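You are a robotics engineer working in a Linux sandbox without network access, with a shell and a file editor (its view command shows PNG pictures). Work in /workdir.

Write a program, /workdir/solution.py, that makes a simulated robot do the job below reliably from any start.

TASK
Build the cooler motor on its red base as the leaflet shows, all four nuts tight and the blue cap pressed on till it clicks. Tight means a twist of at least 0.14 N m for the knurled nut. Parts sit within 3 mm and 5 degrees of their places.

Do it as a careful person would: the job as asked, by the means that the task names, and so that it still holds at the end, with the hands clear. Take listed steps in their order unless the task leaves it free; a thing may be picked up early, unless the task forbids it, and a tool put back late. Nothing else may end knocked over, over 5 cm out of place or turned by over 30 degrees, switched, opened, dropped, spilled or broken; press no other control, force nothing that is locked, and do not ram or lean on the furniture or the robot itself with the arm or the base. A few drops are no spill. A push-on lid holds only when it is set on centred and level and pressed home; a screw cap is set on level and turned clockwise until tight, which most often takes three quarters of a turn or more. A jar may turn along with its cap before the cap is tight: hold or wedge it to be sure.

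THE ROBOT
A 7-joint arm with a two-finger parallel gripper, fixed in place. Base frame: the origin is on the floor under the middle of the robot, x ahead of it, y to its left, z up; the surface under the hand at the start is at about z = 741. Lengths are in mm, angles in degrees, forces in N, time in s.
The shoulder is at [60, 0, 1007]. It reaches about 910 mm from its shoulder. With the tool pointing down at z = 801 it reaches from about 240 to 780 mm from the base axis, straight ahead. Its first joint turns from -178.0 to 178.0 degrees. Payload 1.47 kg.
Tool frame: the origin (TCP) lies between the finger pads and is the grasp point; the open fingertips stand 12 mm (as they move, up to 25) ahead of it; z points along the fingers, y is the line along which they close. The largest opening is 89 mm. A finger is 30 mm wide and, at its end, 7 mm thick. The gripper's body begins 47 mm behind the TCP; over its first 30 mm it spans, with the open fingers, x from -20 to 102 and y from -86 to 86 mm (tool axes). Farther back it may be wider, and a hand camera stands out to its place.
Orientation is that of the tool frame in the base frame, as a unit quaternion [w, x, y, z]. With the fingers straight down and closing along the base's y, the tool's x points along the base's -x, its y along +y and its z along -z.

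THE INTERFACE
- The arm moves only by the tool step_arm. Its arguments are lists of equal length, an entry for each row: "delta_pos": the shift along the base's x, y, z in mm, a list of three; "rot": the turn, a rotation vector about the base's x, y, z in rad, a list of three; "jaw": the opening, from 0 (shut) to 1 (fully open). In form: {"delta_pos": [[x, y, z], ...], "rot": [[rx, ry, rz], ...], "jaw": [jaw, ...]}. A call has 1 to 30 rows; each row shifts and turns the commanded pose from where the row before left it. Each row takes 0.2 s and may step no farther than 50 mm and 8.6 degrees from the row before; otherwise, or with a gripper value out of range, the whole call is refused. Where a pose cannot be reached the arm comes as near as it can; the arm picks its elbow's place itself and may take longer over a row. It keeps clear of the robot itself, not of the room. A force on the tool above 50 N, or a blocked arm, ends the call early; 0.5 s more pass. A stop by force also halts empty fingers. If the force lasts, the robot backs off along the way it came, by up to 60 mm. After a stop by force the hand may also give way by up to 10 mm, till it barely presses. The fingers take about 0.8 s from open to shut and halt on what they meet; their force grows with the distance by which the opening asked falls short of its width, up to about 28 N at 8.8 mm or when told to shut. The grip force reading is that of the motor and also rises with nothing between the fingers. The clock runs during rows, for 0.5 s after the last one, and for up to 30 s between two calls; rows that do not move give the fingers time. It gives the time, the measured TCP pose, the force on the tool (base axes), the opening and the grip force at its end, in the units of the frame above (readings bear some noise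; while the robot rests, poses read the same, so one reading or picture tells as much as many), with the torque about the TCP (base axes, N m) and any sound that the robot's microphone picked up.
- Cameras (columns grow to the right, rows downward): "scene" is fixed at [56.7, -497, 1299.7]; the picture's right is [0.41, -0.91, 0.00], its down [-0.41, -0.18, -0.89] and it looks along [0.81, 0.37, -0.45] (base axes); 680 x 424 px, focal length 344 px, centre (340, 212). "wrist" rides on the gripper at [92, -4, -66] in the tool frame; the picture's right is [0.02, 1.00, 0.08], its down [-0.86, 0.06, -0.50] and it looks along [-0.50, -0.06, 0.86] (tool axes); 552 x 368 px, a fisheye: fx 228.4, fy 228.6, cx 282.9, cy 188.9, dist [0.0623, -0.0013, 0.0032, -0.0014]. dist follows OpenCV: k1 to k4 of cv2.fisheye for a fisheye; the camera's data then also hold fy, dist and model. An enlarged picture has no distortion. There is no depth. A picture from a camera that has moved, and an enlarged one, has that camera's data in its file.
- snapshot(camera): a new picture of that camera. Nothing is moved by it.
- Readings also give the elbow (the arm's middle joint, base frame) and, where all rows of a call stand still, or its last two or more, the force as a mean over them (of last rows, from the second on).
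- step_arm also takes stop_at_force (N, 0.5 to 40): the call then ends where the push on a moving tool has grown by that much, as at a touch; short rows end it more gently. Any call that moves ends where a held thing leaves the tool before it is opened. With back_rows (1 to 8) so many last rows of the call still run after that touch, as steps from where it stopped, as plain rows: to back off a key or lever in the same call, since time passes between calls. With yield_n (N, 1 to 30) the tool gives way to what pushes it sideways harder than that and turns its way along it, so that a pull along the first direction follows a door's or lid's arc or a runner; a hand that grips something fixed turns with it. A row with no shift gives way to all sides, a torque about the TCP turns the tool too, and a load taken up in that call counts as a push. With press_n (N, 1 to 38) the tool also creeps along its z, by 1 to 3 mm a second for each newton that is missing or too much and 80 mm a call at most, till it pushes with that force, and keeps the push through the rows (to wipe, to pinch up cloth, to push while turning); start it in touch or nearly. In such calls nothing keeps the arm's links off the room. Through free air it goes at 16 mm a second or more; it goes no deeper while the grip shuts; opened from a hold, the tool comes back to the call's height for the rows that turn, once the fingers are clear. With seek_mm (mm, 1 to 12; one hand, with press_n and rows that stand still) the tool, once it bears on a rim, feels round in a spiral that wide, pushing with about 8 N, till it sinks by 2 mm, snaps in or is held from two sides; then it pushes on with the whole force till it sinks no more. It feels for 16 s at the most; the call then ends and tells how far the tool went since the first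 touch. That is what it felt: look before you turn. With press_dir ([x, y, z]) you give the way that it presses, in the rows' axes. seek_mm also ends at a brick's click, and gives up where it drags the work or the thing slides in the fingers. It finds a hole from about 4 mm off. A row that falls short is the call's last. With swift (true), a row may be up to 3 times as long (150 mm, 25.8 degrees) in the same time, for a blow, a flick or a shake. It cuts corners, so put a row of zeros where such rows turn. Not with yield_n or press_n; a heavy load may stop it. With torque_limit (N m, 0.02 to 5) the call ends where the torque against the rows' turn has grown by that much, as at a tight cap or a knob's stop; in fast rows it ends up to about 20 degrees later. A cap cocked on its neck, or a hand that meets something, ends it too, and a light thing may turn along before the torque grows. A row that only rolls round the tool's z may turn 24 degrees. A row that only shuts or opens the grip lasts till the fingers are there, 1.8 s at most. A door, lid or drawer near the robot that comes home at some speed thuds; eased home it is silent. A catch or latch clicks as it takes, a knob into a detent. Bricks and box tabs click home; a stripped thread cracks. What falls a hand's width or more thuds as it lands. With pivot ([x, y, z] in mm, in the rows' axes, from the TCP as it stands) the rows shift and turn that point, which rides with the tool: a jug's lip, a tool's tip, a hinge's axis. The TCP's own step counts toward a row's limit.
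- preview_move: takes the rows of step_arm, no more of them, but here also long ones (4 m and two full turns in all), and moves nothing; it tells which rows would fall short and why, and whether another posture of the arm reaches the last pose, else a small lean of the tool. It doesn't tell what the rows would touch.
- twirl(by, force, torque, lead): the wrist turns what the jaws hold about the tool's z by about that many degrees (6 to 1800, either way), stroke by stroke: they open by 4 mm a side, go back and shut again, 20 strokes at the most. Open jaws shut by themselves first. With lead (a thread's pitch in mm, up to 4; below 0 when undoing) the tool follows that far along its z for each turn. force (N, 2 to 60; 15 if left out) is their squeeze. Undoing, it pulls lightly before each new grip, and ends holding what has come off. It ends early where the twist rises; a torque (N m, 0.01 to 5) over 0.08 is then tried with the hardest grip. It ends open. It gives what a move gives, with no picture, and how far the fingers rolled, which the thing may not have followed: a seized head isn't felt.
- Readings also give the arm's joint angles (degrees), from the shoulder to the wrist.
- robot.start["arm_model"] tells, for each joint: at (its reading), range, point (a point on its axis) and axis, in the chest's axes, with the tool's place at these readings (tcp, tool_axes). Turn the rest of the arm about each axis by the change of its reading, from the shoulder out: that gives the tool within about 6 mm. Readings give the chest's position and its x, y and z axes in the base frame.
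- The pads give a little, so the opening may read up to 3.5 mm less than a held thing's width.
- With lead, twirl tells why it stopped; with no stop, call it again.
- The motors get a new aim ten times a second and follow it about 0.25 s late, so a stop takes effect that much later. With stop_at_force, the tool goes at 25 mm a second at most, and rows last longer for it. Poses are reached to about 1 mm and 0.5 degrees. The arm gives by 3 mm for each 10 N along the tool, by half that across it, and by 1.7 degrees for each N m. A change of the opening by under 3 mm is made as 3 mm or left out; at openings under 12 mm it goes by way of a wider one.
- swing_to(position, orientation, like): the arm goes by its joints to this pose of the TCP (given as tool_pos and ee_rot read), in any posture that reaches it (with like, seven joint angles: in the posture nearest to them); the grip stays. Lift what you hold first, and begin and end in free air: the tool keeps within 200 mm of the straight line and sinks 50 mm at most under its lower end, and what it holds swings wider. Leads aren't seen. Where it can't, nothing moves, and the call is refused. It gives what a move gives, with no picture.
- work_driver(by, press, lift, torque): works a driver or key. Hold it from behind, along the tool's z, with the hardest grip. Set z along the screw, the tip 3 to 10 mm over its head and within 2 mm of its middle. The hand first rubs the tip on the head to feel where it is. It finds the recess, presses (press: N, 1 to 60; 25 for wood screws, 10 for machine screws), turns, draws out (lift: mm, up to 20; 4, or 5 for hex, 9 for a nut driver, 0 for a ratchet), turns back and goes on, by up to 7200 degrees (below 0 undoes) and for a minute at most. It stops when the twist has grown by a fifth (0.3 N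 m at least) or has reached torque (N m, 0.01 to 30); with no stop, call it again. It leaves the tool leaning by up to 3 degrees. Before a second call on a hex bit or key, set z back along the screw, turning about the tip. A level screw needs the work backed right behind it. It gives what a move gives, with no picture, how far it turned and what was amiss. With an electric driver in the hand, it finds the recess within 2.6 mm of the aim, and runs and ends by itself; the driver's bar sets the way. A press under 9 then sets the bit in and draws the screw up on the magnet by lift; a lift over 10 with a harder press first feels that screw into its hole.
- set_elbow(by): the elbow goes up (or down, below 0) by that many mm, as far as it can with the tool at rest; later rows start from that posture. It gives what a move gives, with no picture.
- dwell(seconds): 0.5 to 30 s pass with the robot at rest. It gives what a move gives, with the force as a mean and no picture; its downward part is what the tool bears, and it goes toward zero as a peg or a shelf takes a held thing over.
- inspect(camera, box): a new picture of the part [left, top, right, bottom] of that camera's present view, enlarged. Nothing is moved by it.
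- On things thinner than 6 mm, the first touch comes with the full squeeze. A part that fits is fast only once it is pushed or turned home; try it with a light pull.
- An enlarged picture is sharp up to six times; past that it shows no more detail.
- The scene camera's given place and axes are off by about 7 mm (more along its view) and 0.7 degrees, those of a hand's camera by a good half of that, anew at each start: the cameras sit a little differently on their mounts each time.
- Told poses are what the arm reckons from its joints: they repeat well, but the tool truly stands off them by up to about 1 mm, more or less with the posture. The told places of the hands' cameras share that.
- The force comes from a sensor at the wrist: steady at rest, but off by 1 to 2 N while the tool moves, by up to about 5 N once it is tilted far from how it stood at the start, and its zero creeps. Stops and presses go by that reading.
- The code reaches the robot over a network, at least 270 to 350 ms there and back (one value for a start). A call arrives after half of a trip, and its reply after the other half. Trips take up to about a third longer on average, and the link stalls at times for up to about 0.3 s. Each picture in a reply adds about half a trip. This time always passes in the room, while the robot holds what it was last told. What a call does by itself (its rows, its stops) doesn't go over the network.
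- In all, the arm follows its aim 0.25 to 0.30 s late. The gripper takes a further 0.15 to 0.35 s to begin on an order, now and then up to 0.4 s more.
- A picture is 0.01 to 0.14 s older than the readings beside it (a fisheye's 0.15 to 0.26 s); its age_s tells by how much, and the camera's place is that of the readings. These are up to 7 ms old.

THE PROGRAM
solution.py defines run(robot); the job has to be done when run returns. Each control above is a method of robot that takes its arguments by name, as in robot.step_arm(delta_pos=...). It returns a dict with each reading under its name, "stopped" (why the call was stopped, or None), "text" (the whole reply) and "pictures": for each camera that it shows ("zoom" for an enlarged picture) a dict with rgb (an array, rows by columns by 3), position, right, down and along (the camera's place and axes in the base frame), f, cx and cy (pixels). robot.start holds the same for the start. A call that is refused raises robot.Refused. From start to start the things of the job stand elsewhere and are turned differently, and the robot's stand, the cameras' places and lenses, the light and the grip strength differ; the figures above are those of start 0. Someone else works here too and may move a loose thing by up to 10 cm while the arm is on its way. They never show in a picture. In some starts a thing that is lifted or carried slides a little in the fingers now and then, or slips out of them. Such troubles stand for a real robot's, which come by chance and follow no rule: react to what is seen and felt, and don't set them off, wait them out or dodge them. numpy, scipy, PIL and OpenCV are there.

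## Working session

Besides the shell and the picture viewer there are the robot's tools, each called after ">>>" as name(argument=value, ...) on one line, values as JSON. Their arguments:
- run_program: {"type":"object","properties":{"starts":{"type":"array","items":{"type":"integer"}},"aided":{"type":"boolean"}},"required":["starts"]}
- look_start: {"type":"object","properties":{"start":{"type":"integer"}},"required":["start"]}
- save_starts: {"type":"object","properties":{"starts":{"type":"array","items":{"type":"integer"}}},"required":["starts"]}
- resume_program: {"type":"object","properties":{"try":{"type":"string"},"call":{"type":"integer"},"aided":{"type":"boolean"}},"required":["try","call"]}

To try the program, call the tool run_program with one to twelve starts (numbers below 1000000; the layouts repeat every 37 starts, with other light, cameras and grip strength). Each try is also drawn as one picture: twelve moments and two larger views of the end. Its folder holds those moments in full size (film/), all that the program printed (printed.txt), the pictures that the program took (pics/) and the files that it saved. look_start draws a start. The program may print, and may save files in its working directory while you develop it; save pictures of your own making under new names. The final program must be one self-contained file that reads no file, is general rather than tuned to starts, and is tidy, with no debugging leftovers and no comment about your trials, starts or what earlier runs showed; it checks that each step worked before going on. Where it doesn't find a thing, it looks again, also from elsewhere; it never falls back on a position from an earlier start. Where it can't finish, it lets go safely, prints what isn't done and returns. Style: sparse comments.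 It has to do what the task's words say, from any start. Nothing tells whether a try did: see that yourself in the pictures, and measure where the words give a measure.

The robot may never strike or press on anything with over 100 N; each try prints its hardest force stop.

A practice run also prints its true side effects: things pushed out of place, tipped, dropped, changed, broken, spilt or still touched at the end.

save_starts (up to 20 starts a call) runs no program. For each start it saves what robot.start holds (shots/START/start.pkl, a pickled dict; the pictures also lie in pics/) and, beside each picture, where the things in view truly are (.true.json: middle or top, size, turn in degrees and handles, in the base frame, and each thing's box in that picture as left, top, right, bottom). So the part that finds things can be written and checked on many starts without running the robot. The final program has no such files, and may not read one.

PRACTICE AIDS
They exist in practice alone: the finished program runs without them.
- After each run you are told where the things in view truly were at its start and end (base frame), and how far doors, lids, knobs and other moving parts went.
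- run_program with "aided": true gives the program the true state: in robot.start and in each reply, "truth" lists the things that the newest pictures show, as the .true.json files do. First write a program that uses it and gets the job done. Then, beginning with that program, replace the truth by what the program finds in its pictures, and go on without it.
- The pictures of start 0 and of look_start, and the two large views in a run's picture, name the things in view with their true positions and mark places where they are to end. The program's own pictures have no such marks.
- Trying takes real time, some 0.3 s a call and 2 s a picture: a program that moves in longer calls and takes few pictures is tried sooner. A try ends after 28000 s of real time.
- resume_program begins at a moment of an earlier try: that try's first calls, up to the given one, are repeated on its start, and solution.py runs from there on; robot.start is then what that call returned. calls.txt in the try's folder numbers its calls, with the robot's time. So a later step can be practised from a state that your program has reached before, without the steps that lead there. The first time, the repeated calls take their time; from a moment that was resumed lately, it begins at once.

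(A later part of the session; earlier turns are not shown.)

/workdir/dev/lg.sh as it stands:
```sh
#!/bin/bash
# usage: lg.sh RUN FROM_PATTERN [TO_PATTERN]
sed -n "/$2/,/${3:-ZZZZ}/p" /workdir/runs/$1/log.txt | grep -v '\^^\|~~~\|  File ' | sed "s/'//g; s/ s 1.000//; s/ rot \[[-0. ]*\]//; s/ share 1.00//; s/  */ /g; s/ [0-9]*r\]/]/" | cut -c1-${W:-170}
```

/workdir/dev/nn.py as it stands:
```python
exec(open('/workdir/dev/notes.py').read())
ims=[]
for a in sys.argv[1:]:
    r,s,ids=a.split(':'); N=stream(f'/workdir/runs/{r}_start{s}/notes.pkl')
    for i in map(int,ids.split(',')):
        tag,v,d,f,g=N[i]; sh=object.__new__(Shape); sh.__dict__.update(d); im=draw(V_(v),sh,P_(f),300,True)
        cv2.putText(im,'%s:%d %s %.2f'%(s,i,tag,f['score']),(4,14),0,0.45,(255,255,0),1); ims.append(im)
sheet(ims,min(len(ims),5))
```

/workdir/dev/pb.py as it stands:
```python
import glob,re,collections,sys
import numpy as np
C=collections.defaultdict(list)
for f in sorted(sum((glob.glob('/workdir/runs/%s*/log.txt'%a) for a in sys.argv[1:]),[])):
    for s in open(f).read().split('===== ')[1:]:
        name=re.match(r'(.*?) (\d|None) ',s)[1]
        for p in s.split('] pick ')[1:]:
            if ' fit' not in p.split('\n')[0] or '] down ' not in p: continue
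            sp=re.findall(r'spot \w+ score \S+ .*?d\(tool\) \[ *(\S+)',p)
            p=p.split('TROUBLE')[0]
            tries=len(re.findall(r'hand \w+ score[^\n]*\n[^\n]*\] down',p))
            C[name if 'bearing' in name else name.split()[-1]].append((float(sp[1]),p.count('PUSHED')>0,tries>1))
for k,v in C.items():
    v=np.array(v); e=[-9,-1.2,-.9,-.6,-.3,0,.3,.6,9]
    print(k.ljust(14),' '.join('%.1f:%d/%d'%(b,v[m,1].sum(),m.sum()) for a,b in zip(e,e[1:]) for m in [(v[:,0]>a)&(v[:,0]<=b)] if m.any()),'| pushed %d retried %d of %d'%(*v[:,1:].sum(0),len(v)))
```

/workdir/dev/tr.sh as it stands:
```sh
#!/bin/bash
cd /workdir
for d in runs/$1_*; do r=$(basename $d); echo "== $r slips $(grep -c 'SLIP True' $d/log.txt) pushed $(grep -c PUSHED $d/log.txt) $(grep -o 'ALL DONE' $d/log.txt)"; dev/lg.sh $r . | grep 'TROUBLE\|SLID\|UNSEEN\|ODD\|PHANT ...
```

```bash
cd /workdir && dev/tr.sh 037 | cut -c1-95; python3 dev/pb.py 037 | sed 's/ -\?[0-9].*|/ |/'
```

```text
== 037_start57 slips 3 pushed 9 ALL DONE
[626] TROUBLE the fingers did not close on the sleeve
[845] TROUBLE the cap is not where it was
[939] TROUBLE the cap does not find its guide
== 037_start58 slips 3 pushed 2 ALL DONE
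[751] SLID [-0.43 0.59 -1.43] [ 0.01 28.91 0. ] 0.442 0.595
[755] * {stopped: stopped in row 3: the force on the tool passed its limit at 77 N (the }
[760] TROUBLE the cap is not where it was
== 037_start59 slips 5 pushed 1 ALL DONE
[387] TROUBLE the fingers did not close on the bracket
== 037_start60 slips 3 pushed 2 ALL DONE
[198] SLID [-5.09 -0.23 4.55] [ 0. -7.27 0.07] 0.379 0.632
[198] TROUBLE the stator sits askew in the fingers
[788] TROUBLE the cap is not where it was
[861] TROUBLE no cap is found within reach
[1061] SLID [-7.01 -0.04 5.09] [-0. -3.74 0. ] 0.461 0.558
== 037_start61 slips 1 pushed 3 
[216] SLID [-1.38 -0.05 6.99] [ 0.02 -0.57 0.12] 0.63 0.574
[261] UNSEEN rotor [ 663. -135.] level 25 tilt 89 from base [ -55. -164.]
[261] PHANTOM rotor [ 667. -140. 759.] 100 0.595
[288] SLID [-32.19 -0.05 28.84] [ -0.09 -27.58 0.02] 0.2 0.413
[306] TROUBLE the rotor is not where it was
[354] UNSEEN rotor [ 666. -115.] level 73 tilt 30 from base [ -47. -147.]
[354] TROUBLE no rotor is found within reach
[403] UNSEEN rotor [ 666. -115.] level 73 tilt 30 from base [ -48. -146.]
[452] UNSEEN rotor [ 666. -115.] level 73 tilt 30 from base [ -47. -146.]
[452] TROUBLE given up: no rotor is found within reach
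== 037_start62 slips 2 pushed 2 
[791] TROUBLE no cap is found within reach
[873] TROUBLE given up: no cap is found within reach
== 037_start63 slips 5 pushed 2 ALL DONE
[148] UNSEEN spacer [ 679. -125.] level 19 tilt 0 from base [-115. -9.]
[148] PHANTOM spacer [ 681. -123. 756.] 0 0.905
[492] SLID [-0.04 0. 0.13] [-0.01 0.26 0. ] 0.673 0.905
[787] SLID [-6.84 -0. 4.19] [-0. 18.3 -0. ] 0.429 0.551
[790] SLID [ 398.04 -12.65 -362.98] [ -0. -12. 0.] -10.658 0.429
[796] TROUBLE the cap is not where it was
[882] SLID [-7.34 0.29 0.55] [ 0. -40.54 -0. ] 0.41 0.231
[922] TROUBLE the cap would not stand up
[958] SLID [-4.23 0.06 1.59] [-0.01 28.01 0. ] 0.388 0.563
[961] * {stopped: stopped in row 3: the force on the tool passed its limit at 62 N (the }
[1053] SLID [-0.81 0.02 0.58] [-0.01 0.18 -0. ] 0.387 0.535
[1056] SLID [-6.33 0.01 3.83] [-0.01 15.3 -0.01] 0.448 0.387
[1059] SLID [ 320.31 -10.12 -291.79] [ 0. -8. 0.] -8.549 0.448
[1101] SLID [-7.89 0.02 5.11] [-0. 17.8 -0. ] 0.344 0.521
[1104] SLID [ 379.05 -11.92 -349.18] [ -0. -16. 0.] -10.191 0.344
== 037_start74 slips 7 pushed 8 ALL DONE
[235] SLID [ 0.53 -0.14 2.46] [-0.02 -0.84 -0.1 ] 0.655 0.65
[599] TROUBLE the fingers did not close on the nut
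[898] TROUBLE the cap is not where it was
[986] SLID [-6.24 0.1 4.06] [ 0. -0.15 0. ] 0.439 0.654
[1154] TROUBLE the cap does not find its guide
[1207] SLID [-6.88 -0.08 4.17] [ 0. 18.6 -0.01] 0.468 0.64
[1211] SLID [ 423.13 -13.29 -371.9 ] [ 0. -8. 0.] -11.151 0.468
[1303] TROUBLE the cap slipped out of the fingers
[1343] SLID [ 1.63 0.04 -1.37] [-0.03 0.85 0. ] 0.695 0.667
[1358] SLID [-8.2 0.14 6.42] [ 0. -10.41 0. ] 0.461 0.662
== 037_start75 slips 4 pushed 2 
[410] SLID [-0.12 -0.01 3.59] [ 0.03 -0.21 1.67] 0.683 0.758
[477] TROUBLE the fingers did not close on the bearing
[686] SLID [-0.09 -0.03 0.19] [0.06 0.3 0. ] 0.698 0.953
[908] TROUBLE no cap is found within reach
[960] TROUBLE given up: no cap is found within reach
== 037_start79 slips 5 pushed 1 ALL DONE
[536] SLID [0.57 0.01 1.26] [0.04 0.71 0. ] 0.531 0.877
[577] SLID [-0.15 -0.01 0.24] [-0.02 0.4 0. ] 0.602 0.927
== 037_start83 slips 3 pushed 2 ALL DONE
[780] SLID [-3.02 -0.34 1.87] [ 0.01 -0.08 0. ] 0.379 0.627
[783] SLID [-4.04 0.46 3.21] [ 0. -1.03 0. ] 0.512 0.379
== 037_start87 slips 3 pushed 4 ALL DONE
[738] TROUBLE the cap is not where it was
lower bearing  | pushed 5 retried 0 of 11
spacer         | pushed 6 retried 0 of 92
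stator         | pushed 1 retried 0 of 12
rotor          | pushed 0 retried 0 of 11
bracket        | pushed 2 retried 0 of 11
upper bearing  | pushed 11 retried 0 of 11
nut            | pushed 1 retried 0 of 44
sleeve         | pushed 0 retried 0 of 11
fan            | pushed 0 retried 0 of 10
cap            | pushed 2 retried 2 of 11
```

```bash
cd /workdir && F='things\|base score\|shaft score\|recheck\|push \|joint'; W=150 dev/lg.sh 037_start58 '^\[7[34][0-9] ' '^\[760 ' | grep -v "$F"; echo; W=150 dev/lg.sh 037_start57 '^\[8[6-9][0-9] ' '^\[90[0-9] ' | grep -v "$F" | head -22
```

```text
[738 1425s] pick cap [711.71 187.11 748.3 ] 180 -3.981 55 -11 20.753 right 0
[741 1438s] #183 spot cap score 0.54 d(tool) [-0.02 0.03 -0.03]
[746 1446s] #184 spot cap score 0.53 d(tool) [0.42 0.15 0.59] rot [ 0.03 0. -0.02]
[747 1448s] grip 0 20.1 27.8 [ 0.1 -0.6 0.6] [ 2.4 0. 16.36]
[748 1448s] #185 hand cap score 0.59 share 0.94 d(tool) [-0.04 0.02 -0.09] rot [ 0. -0.62 0. ]
[748 1448s] carry [58 58 59 59 59 58 58 58 57 57]
[750 1456s] #186 hand cap score 0.40 share 0.94 d(tool) [-6.91 0.02 4.89] rot [-0. -0.18 -0. ]
[751 1456s] #187 hand cap score 0.44 share 0.89 d(tool) [-0.43 0.59 -1.43] rot [ 0.01 28.91 0. ]
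[751 1456s] SLID [-0.43 0.59 -1.43] [ 0.01 28.91 0. ] 0.442 0.595
[751 1456s] carry [ 58 58 59 60 60 60 60 60 60 59 59 59 59 76 93 100 100]
[755 1473s] * {stopped: stopped in row 3: the force on the tool passed its limit at 77 N (the }
[756 1474s] set down [675.96 174.08 741.41] [10.31 6.68 31.84] [41.1, 69.4, -12.9, 54.2, -43.8, 83.5, -55.7] [ 0. -1. 0.4]
[757 1476s] pick cap [675.96 174.08 741.41] 90 104.842 0 0 20.753 move 0
[760 1482s] #188 spot cap score 0.01 d(tool) [ 3.97 -4.26 -0.05] rot [-0.02 0.02 -3.06]

[869 1766s] pick cap [716.06 98.99 742.17] 90 -27.972 55 -15 21.971 right 0
[872 1787s] #198 spot cap score 0.71 d(tool) [-0.01 0.56 -0.01] rot [ 0.36 -0. -0.25]
[877 1796s] #199 spot cap score 0.72 d(tool) [ 0.01 -1.24 0.02] rot [-0.08 0. 0.05]
[878 1798s] grip 0 21.1 27.8 [-1. -0.9 1.5] [-0.45 0. 29.56]
[879 1798s] #200 hand cap score 0.64 share 0.48 d(tool) [-0.01 -0.16 0.09] rot [ 0.01 0.06 -0. ]
[879 1798s] carry [59 59 60 61 61 61 58 57 57]
[881 1808s] set down [686.01 133.06 731.19] [ 0.79 -0.88 5.67] [-13.5, 63.7, 24.1, 61.1, 11.5, 71.5, 63.3] [-1.4 -0.9 2.4]
[882 1810s] pick cap [686.01 133.06 731.19] 0 12.0 0 0.0 21.971 fit 0
[885 1817s] #201 spot cap score 0.35 d(tool) [ 0.2 0.24 -0. ]
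[889 1825s] #202 spot cap score 0.31 d(tool) [-4.07 -0.94 0.01]
[890 1827s] grip 0 21.5 27.8 [-1.3 -1. 1.5] [ 0.34 0.03 28.24]
[891 1827s] #203 hand cap score 0.34 share 0.79 d(tool) [ 0.62 -1.44 -0.45] rot [ 0.06 0.19 -0. ]
[891 1827s] carry [116 134 178 190 193 193]
[894 1833s] #205 hand cap score 0.32 share 0.78 d(tool) [ 0.02 -0.07 -0.06] rot [ 0.03 -0.15 -0. ]
[896 1839s] down 139.8 147.443 [ 0.85 -0.21] [-0.3 0.1 0.9]
[899 1842s] PUSHED 147.635
```

```bash
cd /workdir && export OMP_NUM_THREADS=1 && python3 dev/nn.py 037:58:183,184,185,186,187 037:57:198,199,200,201,202; grep "^75[1-6] " runs/037_start58/calls.txt; grep -A1 "^\[755 " runs/037_start58/log.txt | cut -c1-300 | head -2
```

```text
751 1456.6 s inspect
752 1465.9 s step_arm
753 1469.5 s step_arm
754 1471.5 s step_arm
755 1472.9 s step_arm
756 1474.2 s step_arm
[755 1473s 2329r]      * {'stopped': 'stopped in row 3: the force on the tool passed its limit at 77 N (the '}
[756 1474s 2330r] set down [675.96 174.08 741.41] [10.31  6.68 31.84] [41.1, 69.4, -12.9, 54.2, -43.8, 83.5, -55.7] [ 0.  -1.   0.4]
```

View /workdir/pics/a.png

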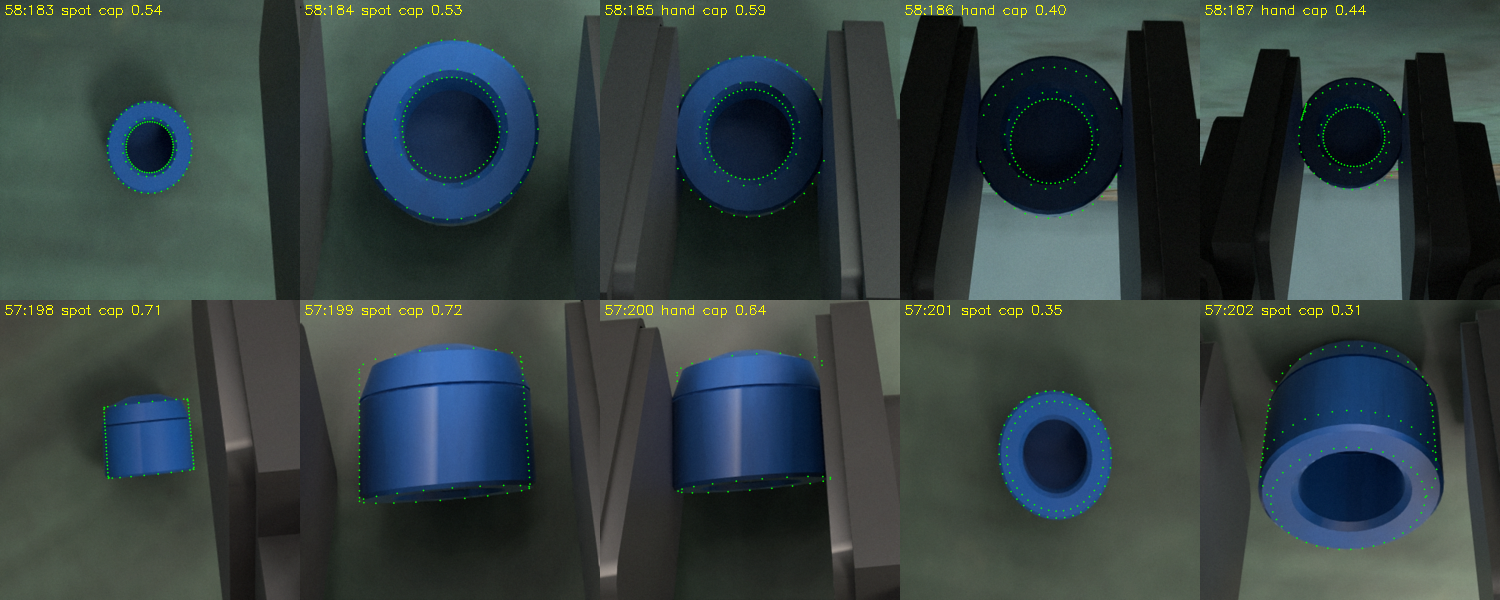

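```bash
cd /workdir && export OMP_NUM_THREADS=1; F='things\|base score\|shaft score\|recheck\|push \|joint'; W=150 dev/lg.sh 037_start61 '^\[261 ' '^\[354 ' | grep -v "$F"; for s in 62 75; do grep things runs/037_start$s/log.txt | tail -1 | cut -c1-200; grep "SLIP True" runs/037_start$s/log.txt | tail -1; done; grep -n "hand rotor\|spot rotor\|askew rotor" runs/037_start61/log.txt | grep -o "#[0-9]*" | tr '\n' ' '
```

```text
[261 489s] UNSEEN rotor [ 663. -135.] level 25 tilt 89 from base [ -55. -164.]
[261 489s] PHANTOM rotor [ 667. -140. 759.] 100 0.595
[261 489s] pick rotor [ 660.4 -204.98 771.41] 100 84.18 0 0 12.163 move 15
[264 528s] #57 spot rotor score 0.50 share 0.97 d(tool) [ 1.04 -1.07 0. ] rot [ 0. -0.01 -3.15]
[268 536s] #58 spot rotor score 0.53 share 0.58 d(tool) [-1.72 1.34 -0. ] rot [-0. -0. -0.2]
[269 539s] grip 0 12.0 27.7 [ 0.6 -0.3 0.4] [-67.48 0. 15.26]
[270 539s] #59 hand rotor score 0.46 share 0.52 d(tool) [-0.27 0.62 -0.13] rot [-0.01 0.1 0. ]
[270 539s] carry [92 92 92 92 92]
[272 544s] #60 hand rotor score 0.51 share 0.50 d(tool) [0.05 0.94 0.02] rot [-0.01 0.2 0. ]
[273 548s] set down [ 692.35 -317.42 771.41] [0.01 0.11 0.03] [-31.8, 47.1, 11.2, 79.0, -10.4, 54.9, -143.9] [-0.5 0. -1.9]
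[274 550s] pick rotor [ 692.35 -317.42 771.41] 100 -53.994 55 -15 12.163 right 0
[278 560s] #61 spot rotor score 0.80 share 0.80 d(tool) [-5.36 0.38 -7.63] rot [ 0.04 -0. -0.03]
[283 572s] #62 spot rotor score 0.45 share 0.97 d(tool) [-0.17 -0.99 -0.23] rot [-0.31 0. 0.22]
[284 574s] grip 0 12.0 28.0 [0.2 0.3 0.4] [44.92 0. 68.2 ]
[285 574s] #63 hand rotor score 0.41 d(tool) [-0.56 -0.89 0.68] rot [ 0.05 -0.79 -0. ]
[285 574s] carry [ 76 76 84 97 107 112 119 119 117 117]
[287 581s] #64 hand rotor score 0.15 d(tool) [-0.86 -0.29 1.08] rot [-0.02 0.07 0. ]
[288 581s] #65 hand rotor score 0.20 share 0.96 d(tool) [-32.19 -0.05 28.84] rot [ -0.09 -27.58 0.02]
[288 581s] SLID [-32.19 -0.05 28.84] [ -0.09 -27.58 0.02] 0.2 0.413
[289 586s] set down [ 659.76 -121.23 742.89] [ 0.16 0.47 12.5 ] [-16.6, 55.3, -19.6, 64.1, 53.7, 92.8, 47.0] [ 0.4 0.2 -3.1]
[291 592s] set down [ 659.76 -121.23 742.89] [-0.04 -3.13 12.6 ] [-17.2, 55.6, -19.2, 63.4, 53.3, 93.0, 47.1] [ 0.1 0.1 -3. ]
[293 597s] set down [ 659.76 -121.23 742.89] [ 0.36 3.87 12.3 ] [-16.7, 54.8, -18.8, 64.9, 53.3, 92.2, 47.6] [ 0.4 0.3 -2.8]
[295 603s] set down [ 659.76 -121.23 742.89] [ 3.86 0.77 12.3 ] [-17.5, 56.3, -18.2, 62.1, 52.7, 93.0, 48.3] [ 0.3 0.5 -3.2]
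[297 608s] set down [ 659.76 -121.23 742.89] [-3.44 0.27 12.2 ] [-17.5, 54.5, -18.0, 65.3, 52.4, 92.1, 46.9] [ 0. 0.1 -2.7]
[299 614s] set down [ 659.76 -121.23 742.89] [ 0.26 -7.13 11.9 ] [-18.5, 55.7, -17.5, 62.9, 52.1, 92.6, 47.8] [ 0.3 0.2 -3. ]
[301 621s] set down [ 659.76 -121.23 742.89] [-0.24 6.47 6.4 ] [-17.3, 54.5, -16.8, 66.0, 52.0, 90.5, 47.1] [ 0.1 0.6 -2.4]
[303 625s] pick rotor [ 659.76 -121.23 742.89] 0 -11.428 0 0.0 12.163 fit 0
[306 632s] #66 spot rotor score 0.11 d(tool) [-7.23 7.02 -0.04]
[306 632s] TROUBLE the rotor is not where it was
[334 702s] #68 askew rotor score 0.19 share 0.72 d(tool) [ 2.75 53.98 21.03] s 1.040 rot [ 4.97 -0.99 0.02]
[334 702s] #69 askew rotor score 0.19 share 0.72 d(tool) [ 2.77 53.99 21.01] s 1.040 rot [ 4.97 -0.99 0.02]
[338 738s] #70 askew rotor score 0.27 d(tool) [-2.7 -6.93 76.1 ] s 1.040 rot [ 3.98 -1.58 0.02]
[338 738s] #71 askew rotor score 0.27 d(tool) [-2.71 -6.93 76.1 ] s 1.040 rot [ 3.98 -1.58 0.02]
[873 1713s 2631r] things [('board', 551, 284, 0.74), ('stand', 513, -106, 0.97)] {'cap': 1}
[749 1481s 2351r] SLIP True [625.2 103.4 919.9] [678.56  48.13 932.44]
[960 1844s 2759r] things [('board', 604, 159, 0.9), ('stand', 485, -282, 0.96), ('cap', 632, 38, 0.83)] {}
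[881 1728s 2636r] SLIP True [608.8  -4.2 933.6] [605.38 -11.67 933.77]
#53 #54 #55 #57 #58 #59 #60 #61 #62 #63 #64 #65 #66 #68 #69 #70 #71 #73 #74 #75 #76 #78 #79 #80 #81 
```

```bash
cd /workdir && wc -l src/*.py && cat src/g_job.py
```

```text
  132 src/a_geom.py
  246 src/b_fit.py
  117 src/c_shapes.py
  205 src/d_arm.py
  158 src/e_find.py
   95 src/f_room.py
  932 src/g_job.py
 1885 total


# ---------------------------------------------------------------- the bench: what stands where

class Thing:
    """A loose thing; for the one in the hand, pose is in the tool frame and seen is how the camera saw it there."""

    def __init__(self, kind, pose):
        self.kind, self.pose = kind, pose
        self.width = self.stance = self.seen = None

    @property
    def shape(self):
        return resting(self.kind, self.stance).shape

    @property
    def middle(self):
        return self.pose([0, 0, PARTS[self.kind].height / 2])


# Places of the hand over the table, and the patches that it looks at from each.
SURVEY = [((470, 0), [(520, 0)]), ((470, -280), [(520, -220), (520, -420)]),
          ((680, -260), [(790, -220), (790, -420), (660, -290)]), ((690, 0), [(790, 0), (650, 0)]),
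          ((680, 260), [(790, 220), (790, 420), (660, 290)]), ((470, 280), [(520, 220), (520, 420)])]
MARGINS = [((520, 440), [(760, 620), (520, 630)]), ((380, 300), [(350, 450), (370, 220)]), ((380, 0), [(370, 0)]),
           ((380, -300), [(370, -220), (350, -450)]), ((520, -440), [(520, -630), (760, -620)])]

# Tool poses round the base for calibrating the camera: outward, sideways, up, spin, lean.
CALIBRATION = [(-60, 60, 240, 0, 0), (-30, 0, 210, 80, 0), (-90, 0, 240, 160, 0), (-20, 0, 290, 60, 20),
               (-20, -70, 210, 0, 22), (-30, 20, 200, -80, 0), (-20, -40, 210, -160, 0), (-75, 0, 185, 0, 0)]
SEEN = 0.3
AHEAD = 4.0  # The hand's body fits between the studs with the motor's axis this far on the camera's side of the TCP.


class Bench:
    def __init__(self, robot):
        self.arm = Arm(robot)
        self.table, self.scale, self.surveys = 741.0, 1.0, 0
        self.base = self.leaflet = self.load = None
        self.things, self.done, self.refuted, self.misses = [], [], [], []

    def height(self, level):
        return self.table + level * self.scale

    def level(self, p):
        return (p[2] - self.table) / self.scale

    def axis(self, k, level=0.0):
        """A point on stud k, or on the motor's axis if k is None."""
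        return self.base([*((0, 0) if k is None else CORNERS[k]), level])

    def loose(self, kind):
        return [thing for thing in self.things if thing.kind == kind]

    def missing(self, kind):
        used = sum(STEPS[name].kind == kind for name in self.done) + (self.load is not None and self.load.kind == kind)
        return PARTS[kind].count - len(self.loose(kind)) - used

    def columns(self, *ignored):
        plate = [(0, 0, 60)] + [(x, y, 28) for x, y in CORNERS] + [(1.4 * x, 1.4 * y, 15) for x, y in CORNERS]
        rows = [(*self.base([x, y, 0])[:2], r * self.scale, self.height(PLATE_TOP)) for x, y, r in plate]
        rows += leaflet_columns(self.leaflet) + motor_columns(self.base, self.done)
        for thing in self.things:
            if thing not in ignored:
                rows += columns_of(thing.kind, thing.pose)
        return np.array(rows)

    def overhead(self, pose, height=200):
        """The pose, raised until the hand and its load pass over everything."""
        hang = 0 if self.load is None else max(0.0, -(pose.R @ self.load.pose.p)[2] - 25)
        return within_reach(Pose(at_height(pose.p, max(pose.p[2], self.table + height + hang)), pose.R))

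    def wandered(self):
        joints = self.arm.reply["joint angles"]
        return abs(joints[2]) > 15 or abs(joints[4]) > 100 or self.arm.samples < 2

    def straighten(self):
        """Returns the arm to its plain posture if it has wandered from it."""
        if self.wandered():
            with contextlib.suppress(Trouble):
                self.arm.unwind(self.arm.aim.p, self.arm.aim.R)

    def rise(self):
        """Goes well above everything and into the plain posture."""
        with contextlib.suppress(Short):
            self.arm.follow(self.overhead(self.arm.aim, 270))
        self.straighten()

    def travel(self, goal):
        arm = self.arm
        start, end = self.overhead(arm.aim), self.overhead(goal)
        way = [start]
        if norm(end.p - start.p) > 150:
            for pose in (start, end):
                excess = norm((pose.p - SHOULDER)[:2]) - 690
                if excess > 25:
                    way.append(pose.shifted(-excess * along(azimuth(pose.p))))
        try:
            arm.follow(*way, end)
        except Short:
            self.rise()
            arm.unwind(self.overhead(end, 270).p, end.R)
            arm.follow(end)
        self.straighten()
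        if end.p[2] > goal.p[2] + 1:
            aside = norm((end.p - goal.p)[:2]) > 1 and end.p[2] > goal.p[2] + 50
            arm.follow(*([goal.shifted(50 * UP)] if aside else []), goal)

    def lowest(self, pose, columns):
        """The lowest height of the TCP there at which the hand and its load pass over everything."""
        part = PARTS[self.load.kind]
        load = (pose @ self.load.pose)(np.vstack([ring(part.radius, z * part.height, ANY, n=12)[:, :3] for z in (0, 0.35, 1)]))
        balls = np.vstack([hand_balls(pose, self.arm.width, self.arm.mount), np.c_[load, np.zeros(len(load))]])
        floor = np.where(side_gaps(balls, columns) < balls[:, 3:] + 16, columns[:, 3] + 12, 0).max(1, initial=self.table + 25)
        return pose.p[2] + (floor + balls[:, 3] - balls[:, 2]).max()

    def carry(self, *goals):
        """Takes the load to the last goal by way of the others, low enough for a slip to do little harm."""
        arm, columns = self.arm, self.columns()
        poses = [arm.aim]
        for goal in goals:
            poses += path(poses[-1], Pose(at_height(goal.p, arm.aim.p[2]), goal.R), 25)
        need = ndimage.maximum_filter1d(np.array([self.lowest(pose, columns) for pose in poses]), 3)
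        need[[0, -1]] = np.maximum(need[[0, -1]], (arm.aim.p[2], goal.p[2]))
        rows = np.arange(len(poses))
        heights = (ndimage.grey_closing(need, 7) - 22 * np.abs(rows[:, None] - rows)).max(1)
        way = [within_reach(Pose(at_height(pose.p, z), pose.R)) for pose, z in zip(poses, heights)]
        log("carry", (heights[::2] - self.table).round().astype(int))
        try:
            arm.follow(goal, through=path(arm.aim, way[0], 20) + way[1:])
        except Short:
            self.rise()
            self.travel(goal)

    def viewpoint(self, point, R):
        """The tool's pose at which the camera looks down on the point."""
        return self.overhead(Pose(point - at_height(R @ self.arm.mount.p, 0) * 0.85, R))

    def survey(self, places=SURVEY):
        """Pictures of the table, taken from somewhat different places each time."""
        arm, views, R = self.arm, [], tool_axes(0, 25)
        shift = along(140 * self.surveys) * (20, 45, 0) * (self.surveys > 0)
        self.surveys += 1
        with contextlib.suppress(Short):
            arm.follow(self.overhead(arm.aim, 280))
        if self.load is None:
            arm.grip(FULL_OPEN)
        for i, (place, targets) in enumerate(places):
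            (arm.go if i else arm.unwind)(at_height(place, self.table + 320) + shift, R)
            views += [arm.look(at_height(target, self.table) + shift / 2, 165) for target in targets]
        keep("survey", views)
        return views

    def outlines(self, close):
        """The shapes by which the motor may be known as it now stands, from afar or from close by."""
        shapes, level = {}, STEPS["fan"].home
        if "sleeve" in self.done and self.missing("fan") + self.done.count("fan") > 0:
            shapes["fan"] = Shape([ring(49.9, level + 2.5, BRIGHT, n=64)] + close * [ring(14.3, level + 20.7, BRIGHT, n=24)])
        if not close and not self.done:
            shapes["plate"] = SHAPES["plate"]
        elif "fan" not in self.done:
            shapes["plate"] = Shape([PLATE_EDGES] + close * [STUD_TIPS], solids=("stator" in self.done) * [(0, 0, 46, 39, 57)])
        return shapes

    def find_base(self, views, sizes):
        poses, found = [upright((0, 0, self.table), yaw, s) for yaw in range(0, 90, 6) for s in sizes], []
        for kind, shape in self.outlines(False).items():
            for view in views:
                for _, pose in scan(view, shape, poses, 2.5, 2):
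                    pose = fit([view], shape, pose, [3, 3, 0, 0, 0, 5, np.ptp(sizes)], reach=5)
                    if pose.share > 0.6 and pose.score > SEEN and colour_fits(view, kind, pose):
                        found.append(pose)
        if not found:
            raise Trouble("the red base is not in view")
        return max(found, key=lambda pose: pose.score)

    def see_base(self, guess, reach, turns=(0,)):
        view, fits = self.arm.look(guess([0, 0, 70]), 80), []
        for shape in self.outlines(True).values():
            _, found = search(view, shape, [guess.spun(a) for a in turns], reach)
            fits.append(fit([view], shape, found, [3, 3, 0, 0, 0, 3, 0], reach=1.5))
            note("base" if reach > 2 else "recheck", view, shape, fits[-1], guess)
        return max(fits, key=lambda pose: pose.score)

    def hover(self, R):
        """Puts the camera over the motor and takes the base's pose afresh."""
        guess = self.base
        for again in (False, True):
            if again:
                found = self.find_base(self.survey(), [self.scale])
                guess = upright(found.p, guess.yaw + wrap(found.yaw - guess.yaw, 90), self.scale)
            self.travel(self.viewpoint(guess.p, R))
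            for reach, turns in ((3, [0]), (10, sorted(range(-44, 45, 2), key=abs))):
                found = self.see_base(guess, reach, turns)
                if found.score > (0.35 if again else 0.45):
                    self.base = found
                    return
        raise Trouble("the base is not where it was")

    def on_base(self, p):
        return np.abs(self.base.inverse()(p)[:2]).max() < 60

    def floor_at(self, p):
        """The height at which a loose part would rest there."""
        if self.on_base(p):
            return self.height(SEAT_TOP if norm((p - self.base.p)[:2]) < 20 else PLATE_TOP)
        for board in self.loose("board"):
            if np.all(np.abs(board.pose.inverse()(p)[:2]) < (46, 86)):
                return self.height(BOARD_TOP)
        return self.table

    def failures(self, kind, pose):
        """The yaws at which taking such a part from there has failed."""
        middle = pose([0, 0, PARTS[kind].height / 2])
        return [yaw for other, place, yaw in self.refuted if other == kind and norm(place - middle) < 6]

    def credit(self, kind, pose, view):
        """How likely it is that a match in this view is a loose part, given the things that are known."""
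        middle = pose(shape_of(kind, pose).middle)
        others = [other for other in self.things if other.kind != "board" and {kind, other.kind} != {"rotor", "stand"}]
        core = {"board": 0, "stand": 12, "fan": 17, "bracket": 21, "stator": 41}
        for other in others:
            gap = norm((middle - other.pose([0, 0, min(30, PARTS[other.kind].height / 2)]))[:2])
            if gap < 0.8 * sum(core.get(k, PARTS[k].radius) for k in (kind, other.kind)):
                return 0.0
        rise = (view.camera.p - middle) / (view.camera.p - middle)[2]
        sight = np.array([(*(middle + z * rise), 0) for z in np.arange(self.table - middle[2], 150, 5)])
        fixed = np.array(leaflet_columns(self.leaflet) + motor_columns(self.base, self.done))
        if clearance(sight[sight[:, 2] > middle[2]], fixed) < 0 or norm((middle - self.base.p)[:2]) < 3.5:
            return 0.0
        known = np.array([*fixed] + [column for other in others for column in columns_of(other.kind, other.pose)])
        doubts = len(self.failures(kind, pose)) + (clearance(sight, known) < 0)
        return 0.75 ** doubts

    def find(self, kind, views, poses, floor):
        part, shape = PARTS[kind], shape_of(kind, poses[0])
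        step = float(np.clip(part.radius / 25, 1.1 if poses[0].lying else 0.8, 2.5))
        found = [(score, pose, view) for view in views for score, pose in scan(view, shape, poses, step, part.count + 8)
                 if kind == "board" or abs(self.floor_at(pose(shape.middle)) - floor) < 2]
        reach, turns = (9, range(-6, 7, 2)) if kind == "rotor" and poses[0].lying else (3, [0])
        fitted = []
        for _, pose, view in sorted(found, key=lambda f: -f[0]):
            if len(fitted) < 4 * part.count + 8 and self.credit(kind, pose, view):
                _, pose = search(view, shape, [pose.spun(a, shape.middle) for a in turns], reach)
                pose = fit([view], shape, pose, [3, 3, 0, 0, 0, 5, 0], reach=min(3, 0.4 + part.radius / 25))
                fitted.append((pose.score * min(1, pose.share / 0.8) * colour_fits(view, kind, pose), pose, view))
        fitted = [(score * self.credit(kind, pose, view), pose, view) for score, pose, view in fitted]
        debug(kind, floor, fitted)
        enough = ({"rotor": 0.36, "nut": 0.52, "spacer": 0.52, "bearing": 0.52}.get(kind, 0.45), 0.47, 0.6)[poses[0].stance]
        for score, pose, view in sorted(fitted, key=lambda f: -f[0]):
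            if score > enough and self.missing(kind) > 0 and self.credit(kind, pose, view):
                self.things.append(Thing(kind, pose))
            elif score > 0:
                self.misses.append(Thing(kind, pose))

    def tipped(self, rest, floor, turns):
        p = (0, 0, floor + rest.height * self.scale)
        return [Pose(p, turn(UP, a) @ turn((0, 1, 0), rest.tilt), self.scale) for a in turns]

    def recall(self, kind, earlier):
        """Keeps things of this kind that don't show now where they were seen earlier."""
        for thing in earlier:
            if thing.kind == kind and self.missing(kind) > 0:
                if all(norm(thing.middle - other.middle) > 8 for other in self.loose(kind)):
                    self.things.append(thing)

    def find_parts(self, views, earlier=()):
        """Adds the things that are not accounted for, the standing ones first."""
        floors = [self.height(level) for level in (0, BOARD_TOP, PLATE_TOP)]
        special = {"board": floors[:1], "stand": floors[:1], "rotor": [self.table + 1.1],
                   "spacer": [floors[1], floors[0], floors[2]], "bearing": floors + [self.height(SEAT_TOP)] * (not self.done)}
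        for kind, part in PARTS.items():
            for floor in special.get(kind, floors):
                if kind == "cap" and self.missing(kind) > 0:
                    self.find(kind, views, self.tipped(UPTURNED_CAP, floor, [0]), floor)
                if self.missing(kind) > 0:
                    self.find(kind, views, [upright((0, 0, floor), yaw, self.scale)
                                            for yaw in range(0, part.period or 1, 5)], floor)
            if kind not in LYING:
                self.recall(kind, earlier)
        for kind, lying in LYING.items():
< truncated lines 291-646 >
...aim.p - 50 * tool.R[:, 2], step=20)

    def let_go(self):
        self.arm.grip(min(FULL_OPEN, max(self.arm.width, self.load.width) + 7))
        self.load = None


# ---------------------------------------------------------------- building the motor

PRESS = 42.0  # N
TIGHT = 0.14  # N m
PRESSED = ("bearing", "cap")
NUT_GRIP = 6.0
STROKE = 160.0
TRIES = 14
# Where to try for a guide, in mm outwards and sideways of where it is seen; a touch shoves the arm outwards.
NUDGES = [(-0.5, 0), (-0.6, 0), (0.9, 0), (-2, 0), (-0.6, 1.5), (-0.6, -1.5)]


class Job(Handling):
    def locate_tip(self, guide, k):
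        """Where the top of a stud or of the shaft is."""
        guess = Pose(self.axis(k, STUD_TOP if guide == "stud" else SHAFT_TOP), s=self.scale)
        reach = 1.2 if guide == "stud" else 8
        view = self.arm.look(guess.p, 10 + reach)
        found = fit([view], SHAPES[guide], search(view, SHAPES[guide], [guess], reach)[1], [3, 3, 0, 0, 0, 0, 0.02], reach=0.5)
        note(guide, view, SHAPES[guide], found, guess)
        return found.p if found.score > SEEN else guess.p

    def working_axes(self, k):
        """The upright tool, turned so that its fingers stay clear of the studs and the shaft."""
        if k is None:
            return self.square_axes()
        outward = azimuth(self.base.p)
        diagonal = heading(self.axis(k) - self.base.p)
        turns = (-25, 0, 25, 152, 208) if "rotor" in self.done else (0, 90, 180, 270)
        return tool_axes(outward + min((wrap(diagonal + a - outward) for a in turns), key=abs))

    def fitting_axes(self, k):
        """The tool's axes at which the load stands upright and square to the base."""
        held, period = self.load.pose, PARTS[self.load.kind].period
        R = tool_axes(azimuth(self.base.p)) if period else self.working_axes(k)
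        R = aligning(R @ held.R[:, 2], UP) @ R
        return turn(UP, wrap(self.base.yaw - heading(R @ held.R[:, 0]), period)) @ R if period else R

    def load_level(self):
        if not self.holding():
            raise Lost(f"the {self.load.kind} left the fingers")
        return self.level((self.arm.tool @ self.load.pose).p)

    def lower(self, step, entry, centre, R):
        """Lowers the held part at entry and leads it on towards centre, helping it over edges with a light push."""
        arm = self.arm

        def place(level):
            share = np.clip((step.mouth - 6 - level) / 20, 0, 1)
            return at_height(entry + share * (centre - entry), self.height(level)) - R @ self.load.pose.p

        above = Pose(place(step.mouth + 4), R)
        arm.follow(Pose(at_height(above.p, max(above.p[2], arm.aim.p[2])), R), above)
        bends = [level for level in (step.mouth - 6, step.mouth - 26) if level > step.release + 3]
        for level in bends + [step.release - 1.2]:
            while self.load_level() > level + 2.5:
                arm.feel(place(level), 6)
                reached = self.load_level()
                log("down", level, reached, (arm.tool.p - place(level))[:2], arm.force - arm.zero)
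                if reached > level + 2.5:
                    arm.push(11, place(max(reached - 8, step.release))[2])
                    log("PUSHED", self.load_level())
                    if self.load_level() > max(reached - 7, level + 2.5):
                        return self.load_level()
        return self.load_level()

    def find_guide(self, step, k, R):
        """Looks at the motor; gives points on the guide's line at its mouth and at its foot."""
        self.hover(R)
        entry = self.axis(k) if step.guide == "seat" else self.locate_tip(step.guide, k)
        return entry, entry if step.guide == "stud" or "upper bearing" in self.done else self.axis(k)

    def approach(self, point, R):
        """Carries the load to just over a point on the motor, round the motor rather than across it."""
        centre, goal = self.base.p, Pose(point - R @ self.load.pose.p, R)
        side = heading(self.arm.aim.p - centre)
        swing = wrap(heading(point - centre) - side) if norm((point - centre)[:2]) > PITCH else 0
        swing -= np.clip(swing, -40, 40)
        corners = np.linspace(side, side + swing, int(abs(swing) / 75 + 1.85))[1:]
        self.carry(*[within_reach(Pose(at_height(centre + 115 * along(a), goal.p[2]), R)) for a in corners],
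                   Pose(at_height(goal.p, max(goal.p[2], self.lowest(goal, self.columns()))), R))

    def insert(self, step, k, guide):
        """Puts the held part on its guide; gives the guide's line and the level that the part has reached."""
        arm = self.arm
        self.approach(at_height(guide[0], self.height(step.mouth + 12)), self.fitting_axes(k))
        base = self.see_base(self.base, 2)
        sure = base.score > SEEN and norm(base.p - self.base.p) < 2 and not self.wandered()
        for tries, nudge in enumerate(NUDGES):
            if tries == 1 or not (tries or sure):
                guide = self.find_guide(step, k, self.fitting_axes(k))
            entry, centre = guide
            nudge = turn(UP, azimuth(entry)) @ (*(NUDGES[0] if self.check_load() else nudge), 0)
            if self.load.pose.tilt < 175:
                raise Trouble(f"the {step.kind} sits askew in the fingers")
            level = self.lower(step, entry + nudge, centre + nudge / 2, self.fitting_axes(k))
            if level < step.caught:
                return guide, level
            arm.lift((step.mouth + 5 - level) * self.scale, 8)
        raise Trouble(f"the {step.kind} does not find its guide")

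    def press_home(self, step, k, guide, level):
        """Pushes the part down from that level with the fingertips; gives how far it then stands above its place."""
        arm, part, (entry, centre) = self.arm, PARTS[step.kind], guide
        straddle = {"seat": 0, "stud": 8.5, "shaft": 15}[step.guide]
        width = {"stator": 62, "bracket": 32, "cap": 0}.get(step.kind, straddle) * self.scale
        top = at_height(centre, self.height(step.home + part.height) + finger_tip(width))
        top -= (step.guide == "seat") * AHEAD * self.working_axes(k)[:, 0]
        # A bearing finds its seat only if the fingertips drag the leaning shaft upright.
        lean = at_height(entry - centre, 0) * (level - SEAT_TOP) / (SHAFT_TOP - SEAT_TOP) * (step.kind == "bearing")
        over = top + lean + (level - step.home + 5) * self.scale * UP
        if arm.aim.p[2] < over[2]:
            arm.go(at_height(arm.aim.p, over[2]))
        arm.grip(width)
        arm.follow(Pose(at_height(over, arm.aim.p[2]), self.working_axes(k)))
        floor = top[2] - 4 if step.kind in PRESSED else top[2] + 1
        if not arm.feel(top + lean - 4 * UP, 6) and arm.tool.p[2] < top[2] - 3:
            return -4.0
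        return arm.push(PRESS, floor, top if step.kind == "bearing" else None) - top[2]

    def seat(self, step, k, guide, level):
        """Lets go of the part and makes sure that it is home, by sight or else by touch."""
        arm, gap = self.arm, None
        if self.load is not None:
            self.let_go()
        for press in (step.kind in PRESSED or level > step.release + 2.5, True, True, True):
            if press:
                if gap is not None and step.kind == "bearing":
                    guide = self.find_guide(step, k, self.working_axes(k))
                gap = self.press_home(step, k, guide, level)
                arm.lift(4)
                arm.grip(arm.width + 8)
            arm.lift(50)
            seen = self.offset_in_place(step, k)
            log("seat", level, gap, seen, arm.sounds)
            if gap is None and seen is not None and seen < 2.2:
                return
            if gap is not None and gap < -1.3 and seen is None:
                raise Lost(f"the {step.kind} is not on its guide")
            if gap is not None and gap < 2.2 and (step.kind != "cap" or "snap" in arm.sounds or "click" in arm.sounds):
                return
            level = step.mouth if gap is None else step.home + gap
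        raise Stuck(f"the {step.kind} does not go home")

    def tighten(self, step, k, guide, level):
        """Runs the nut down in long strokes, then tightens it slowly with the fingers away from the shaft."""
        arm, centre, width = self.arm, guide[1], PARTS["nut"].width * self.scale
        outward = azimuth(centre)
        held, self.load = self.load, None

        def hand(level):
            return at_height(centre, self.height(max(level, step.home) + NUT_GRIP) + finger_tip(width))

        def regrip(yaw):
            arm.jaw = (width + 5.5) / FULL_OPEN
            raised = Pose(hand(max(level, step.home + 4)), tool_axes(lean_and_yaw(arm.aim)[1]))
            poses = [arm.aim, raised] + roll(raised, yaw, raised.p)
            goal = Pose(hand(level), poses[-1].R)
            arm.rows(poses + [goal])
            log("regrip", arm.tool.p - goal.p, arm.force, arm.twist, arm.reply["joint angles"])
            if norm(arm.tool.p - goal.p) > 0.9:
                arm.lost_aim()
                arm.follow(goal)

        if held is None:
            level = step.home + 2
            arm.grip(width + 5.5)
            arm.go(at_height(centre, arm.aim.p[2]))
            arm.feel(hand(level), 5)
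        if held is None or norm(held.pose.p[:2]) > 1.5 or held.pose.tilt < 178:
            regrip(outward + STROKE)
        for _ in range(14):
            yaw, arm.jaw = lean_and_yaw(arm.aim)[1], 0.0
            lower = hand(level - (yaw - outward + STROKE) / 360) - hand(level)
            stopped = arm.rows([arm.aim] + roll(arm.aim, outward - STROKE, arm.aim.p + lower), torque_limit=0.11)
            level -= (yaw - lean_and_yaw(arm.tool)[1]) / 360
            log("stroke", level, bool(stopped), arm.tool.p - hand(level), arm.force, arm.twist, arm.width)
            if abs(arm.width - width) > 3.5:
                raise Lost("the nut is not on its stud")
            if stopped or level < step.home - 1.5:
                regrip(outward + wrap(heading(centre - self.base.p) - outward, 180) + 50)
                if self.twist_home():
                    arm.grip(width + 5.5)
                    arm.lift(30)
                    seen = self.offset_in_place(step, k)
                    if seen is not None and 3 < seen < 6.5 and level > step.home + 2:
                        raise Stuck("the nut has seized on its stud")
                    return
            regrip(outward + STROKE)
        raise Stuck("the nut does not get tight")

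    def twist_home(self):
        """Turns the nut on in small steps; tells whether the twist, read at rest, has reached that of a tight nut."""
        arm = self.arm
        zero, most = arm.twist, 0.0
        arm.grip(0)
        for _ in range(20):
            arm.rows(roll(arm.aim, lean_and_yaw(arm.aim)[1] - 4, arm.aim.p))
            most = max(most, arm.twist - zero)
            log("twist", lean_and_yaw(arm.tool)[1], arm.twist - zero, arm.force, arm.width, arm.reply["grasp_force"])
            if most > TIGHT + 0.045:
                break
        return most > TIGHT + 0.015

    def offset_in_place(self, step, k):
        """How far above its place the camera sees the part on its guide; None if it isn't there."""
        part, shape = PARTS[step.kind], SHAPES[step.kind]
        guess = upright(self.axis(k, step.home), self.base.yaw, self.scale)
        view = self.arm.look(guess([0, 0, part.height * 0.6]), max(part.radius, part.height * 0.42) + 12)
        frame = turn(UP, heading(view.camera.p - guess.p))
        guesses = [guess.shifted(frame @ (0, y, z)) for y in (0, -0.5, 0.5, -1, 1) for z in np.arange(-2, 9, 0.5)]
        found = fit([view], shape, search(view, shape, guesses, 0.2)[1], [0.1, 1, 3, 0, 0, 1, 0], frame)
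        note("fitted " + step.kind, view, shape, found, guess)
        return found.p[2] - guess.p[2] if found.score > SEEN else None

    def fit_part(self, name, k):
        """Fetches a part and fits it. After any trouble it looks again; a part lost over its guide may be on it."""
        step, maybe_on = STEPS[name], False
        finish = self.tighten if step.kind == "nut" else self.seat
        self.arm.sounds = ""
        for tries in range(TRIES):
            carried = False
            try:
                guide = self.find_guide(step, k, self.working_axes(k))
                seen_on = maybe_on and self.offset_in_place(step, k) is not None
                if tries and not seen_on:
                    self.look_again(step.kind)
                if maybe_on and (seen_on or self.missing(step.kind) > 0):
                    maybe_on = False
                    finish(step, k, self.find_guide(step, k, self.working_axes(k)), step.mouth)
                else:
                    self.fetch(step.kind)
                    carried = True
                    finish(step, k, *self.insert(step, k, guide))
                self.done.append(name)
                return
            except Trouble as trouble:
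                log("TROUBLE", trouble)
                over_guide = norm((self.arm.tool.p - self.axis(k))[:2]) < 30
                maybe_on |= carried and over_guide
                self.empty_hand(self.height(step.mouth) if over_guide else 0)
                if isinstance(trouble, Stuck) or tries == TRIES - 1:
                    raise

    def empty_hand(self, mouth):
        """Sets down a loose part that the hand still holds; one below the guide's mouth is let go where it is."""
        arm = self.arm
        if self.load is not None and arm.width > 2.5 and (arm.tool @ self.load.pose).p[2] > mouth:
            try:
                self.set_down(self.load.stance)
            except Trouble:
                if self.load is not None and arm.width > 2.5:
                    arm.feel(at_height(arm.aim.p, self.table + 25), 4)
        self.load = None
        if arm.jaw == 0:
            arm.grip(arm.width + 7)

    def steps(self):
        studs = sorted(range(4), key=lambda k: -norm(self.axis(k) - SHOULDER))
        return [(name, k) for name, step in STEPS.items() for k in (studs if step.guide == "stud" else [None])]

    def build(self):
        for tries_left in (2, 1, 0):
            try:
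                self.prepare()
                break
            except Trouble:
                if not tries_left:
                    raise
        for name, k in self.steps():
            self.fit_part(name, k)

    def left_to_do(self):
        counts = {name: (4 if step.guide == "stud" else 1) - self.done.count(name) for name, step in STEPS.items()}
        return ", ".join(f"{count} x {name}" for name, count in counts.items() if count)

    def retire(self):
        self.travel(Pose((470, 0, self.table + 320), tool_axes(0, 25)))


def run(robot):
    job = Job(robot)
    try:
        job.build()
        print("The motor is built.")
    except Trouble as trouble:
        print(f"Stopped: {trouble}. Not done: {job.left_to_do()}.")
    with contextlib.suppress(Trouble):
        job.retire()
```

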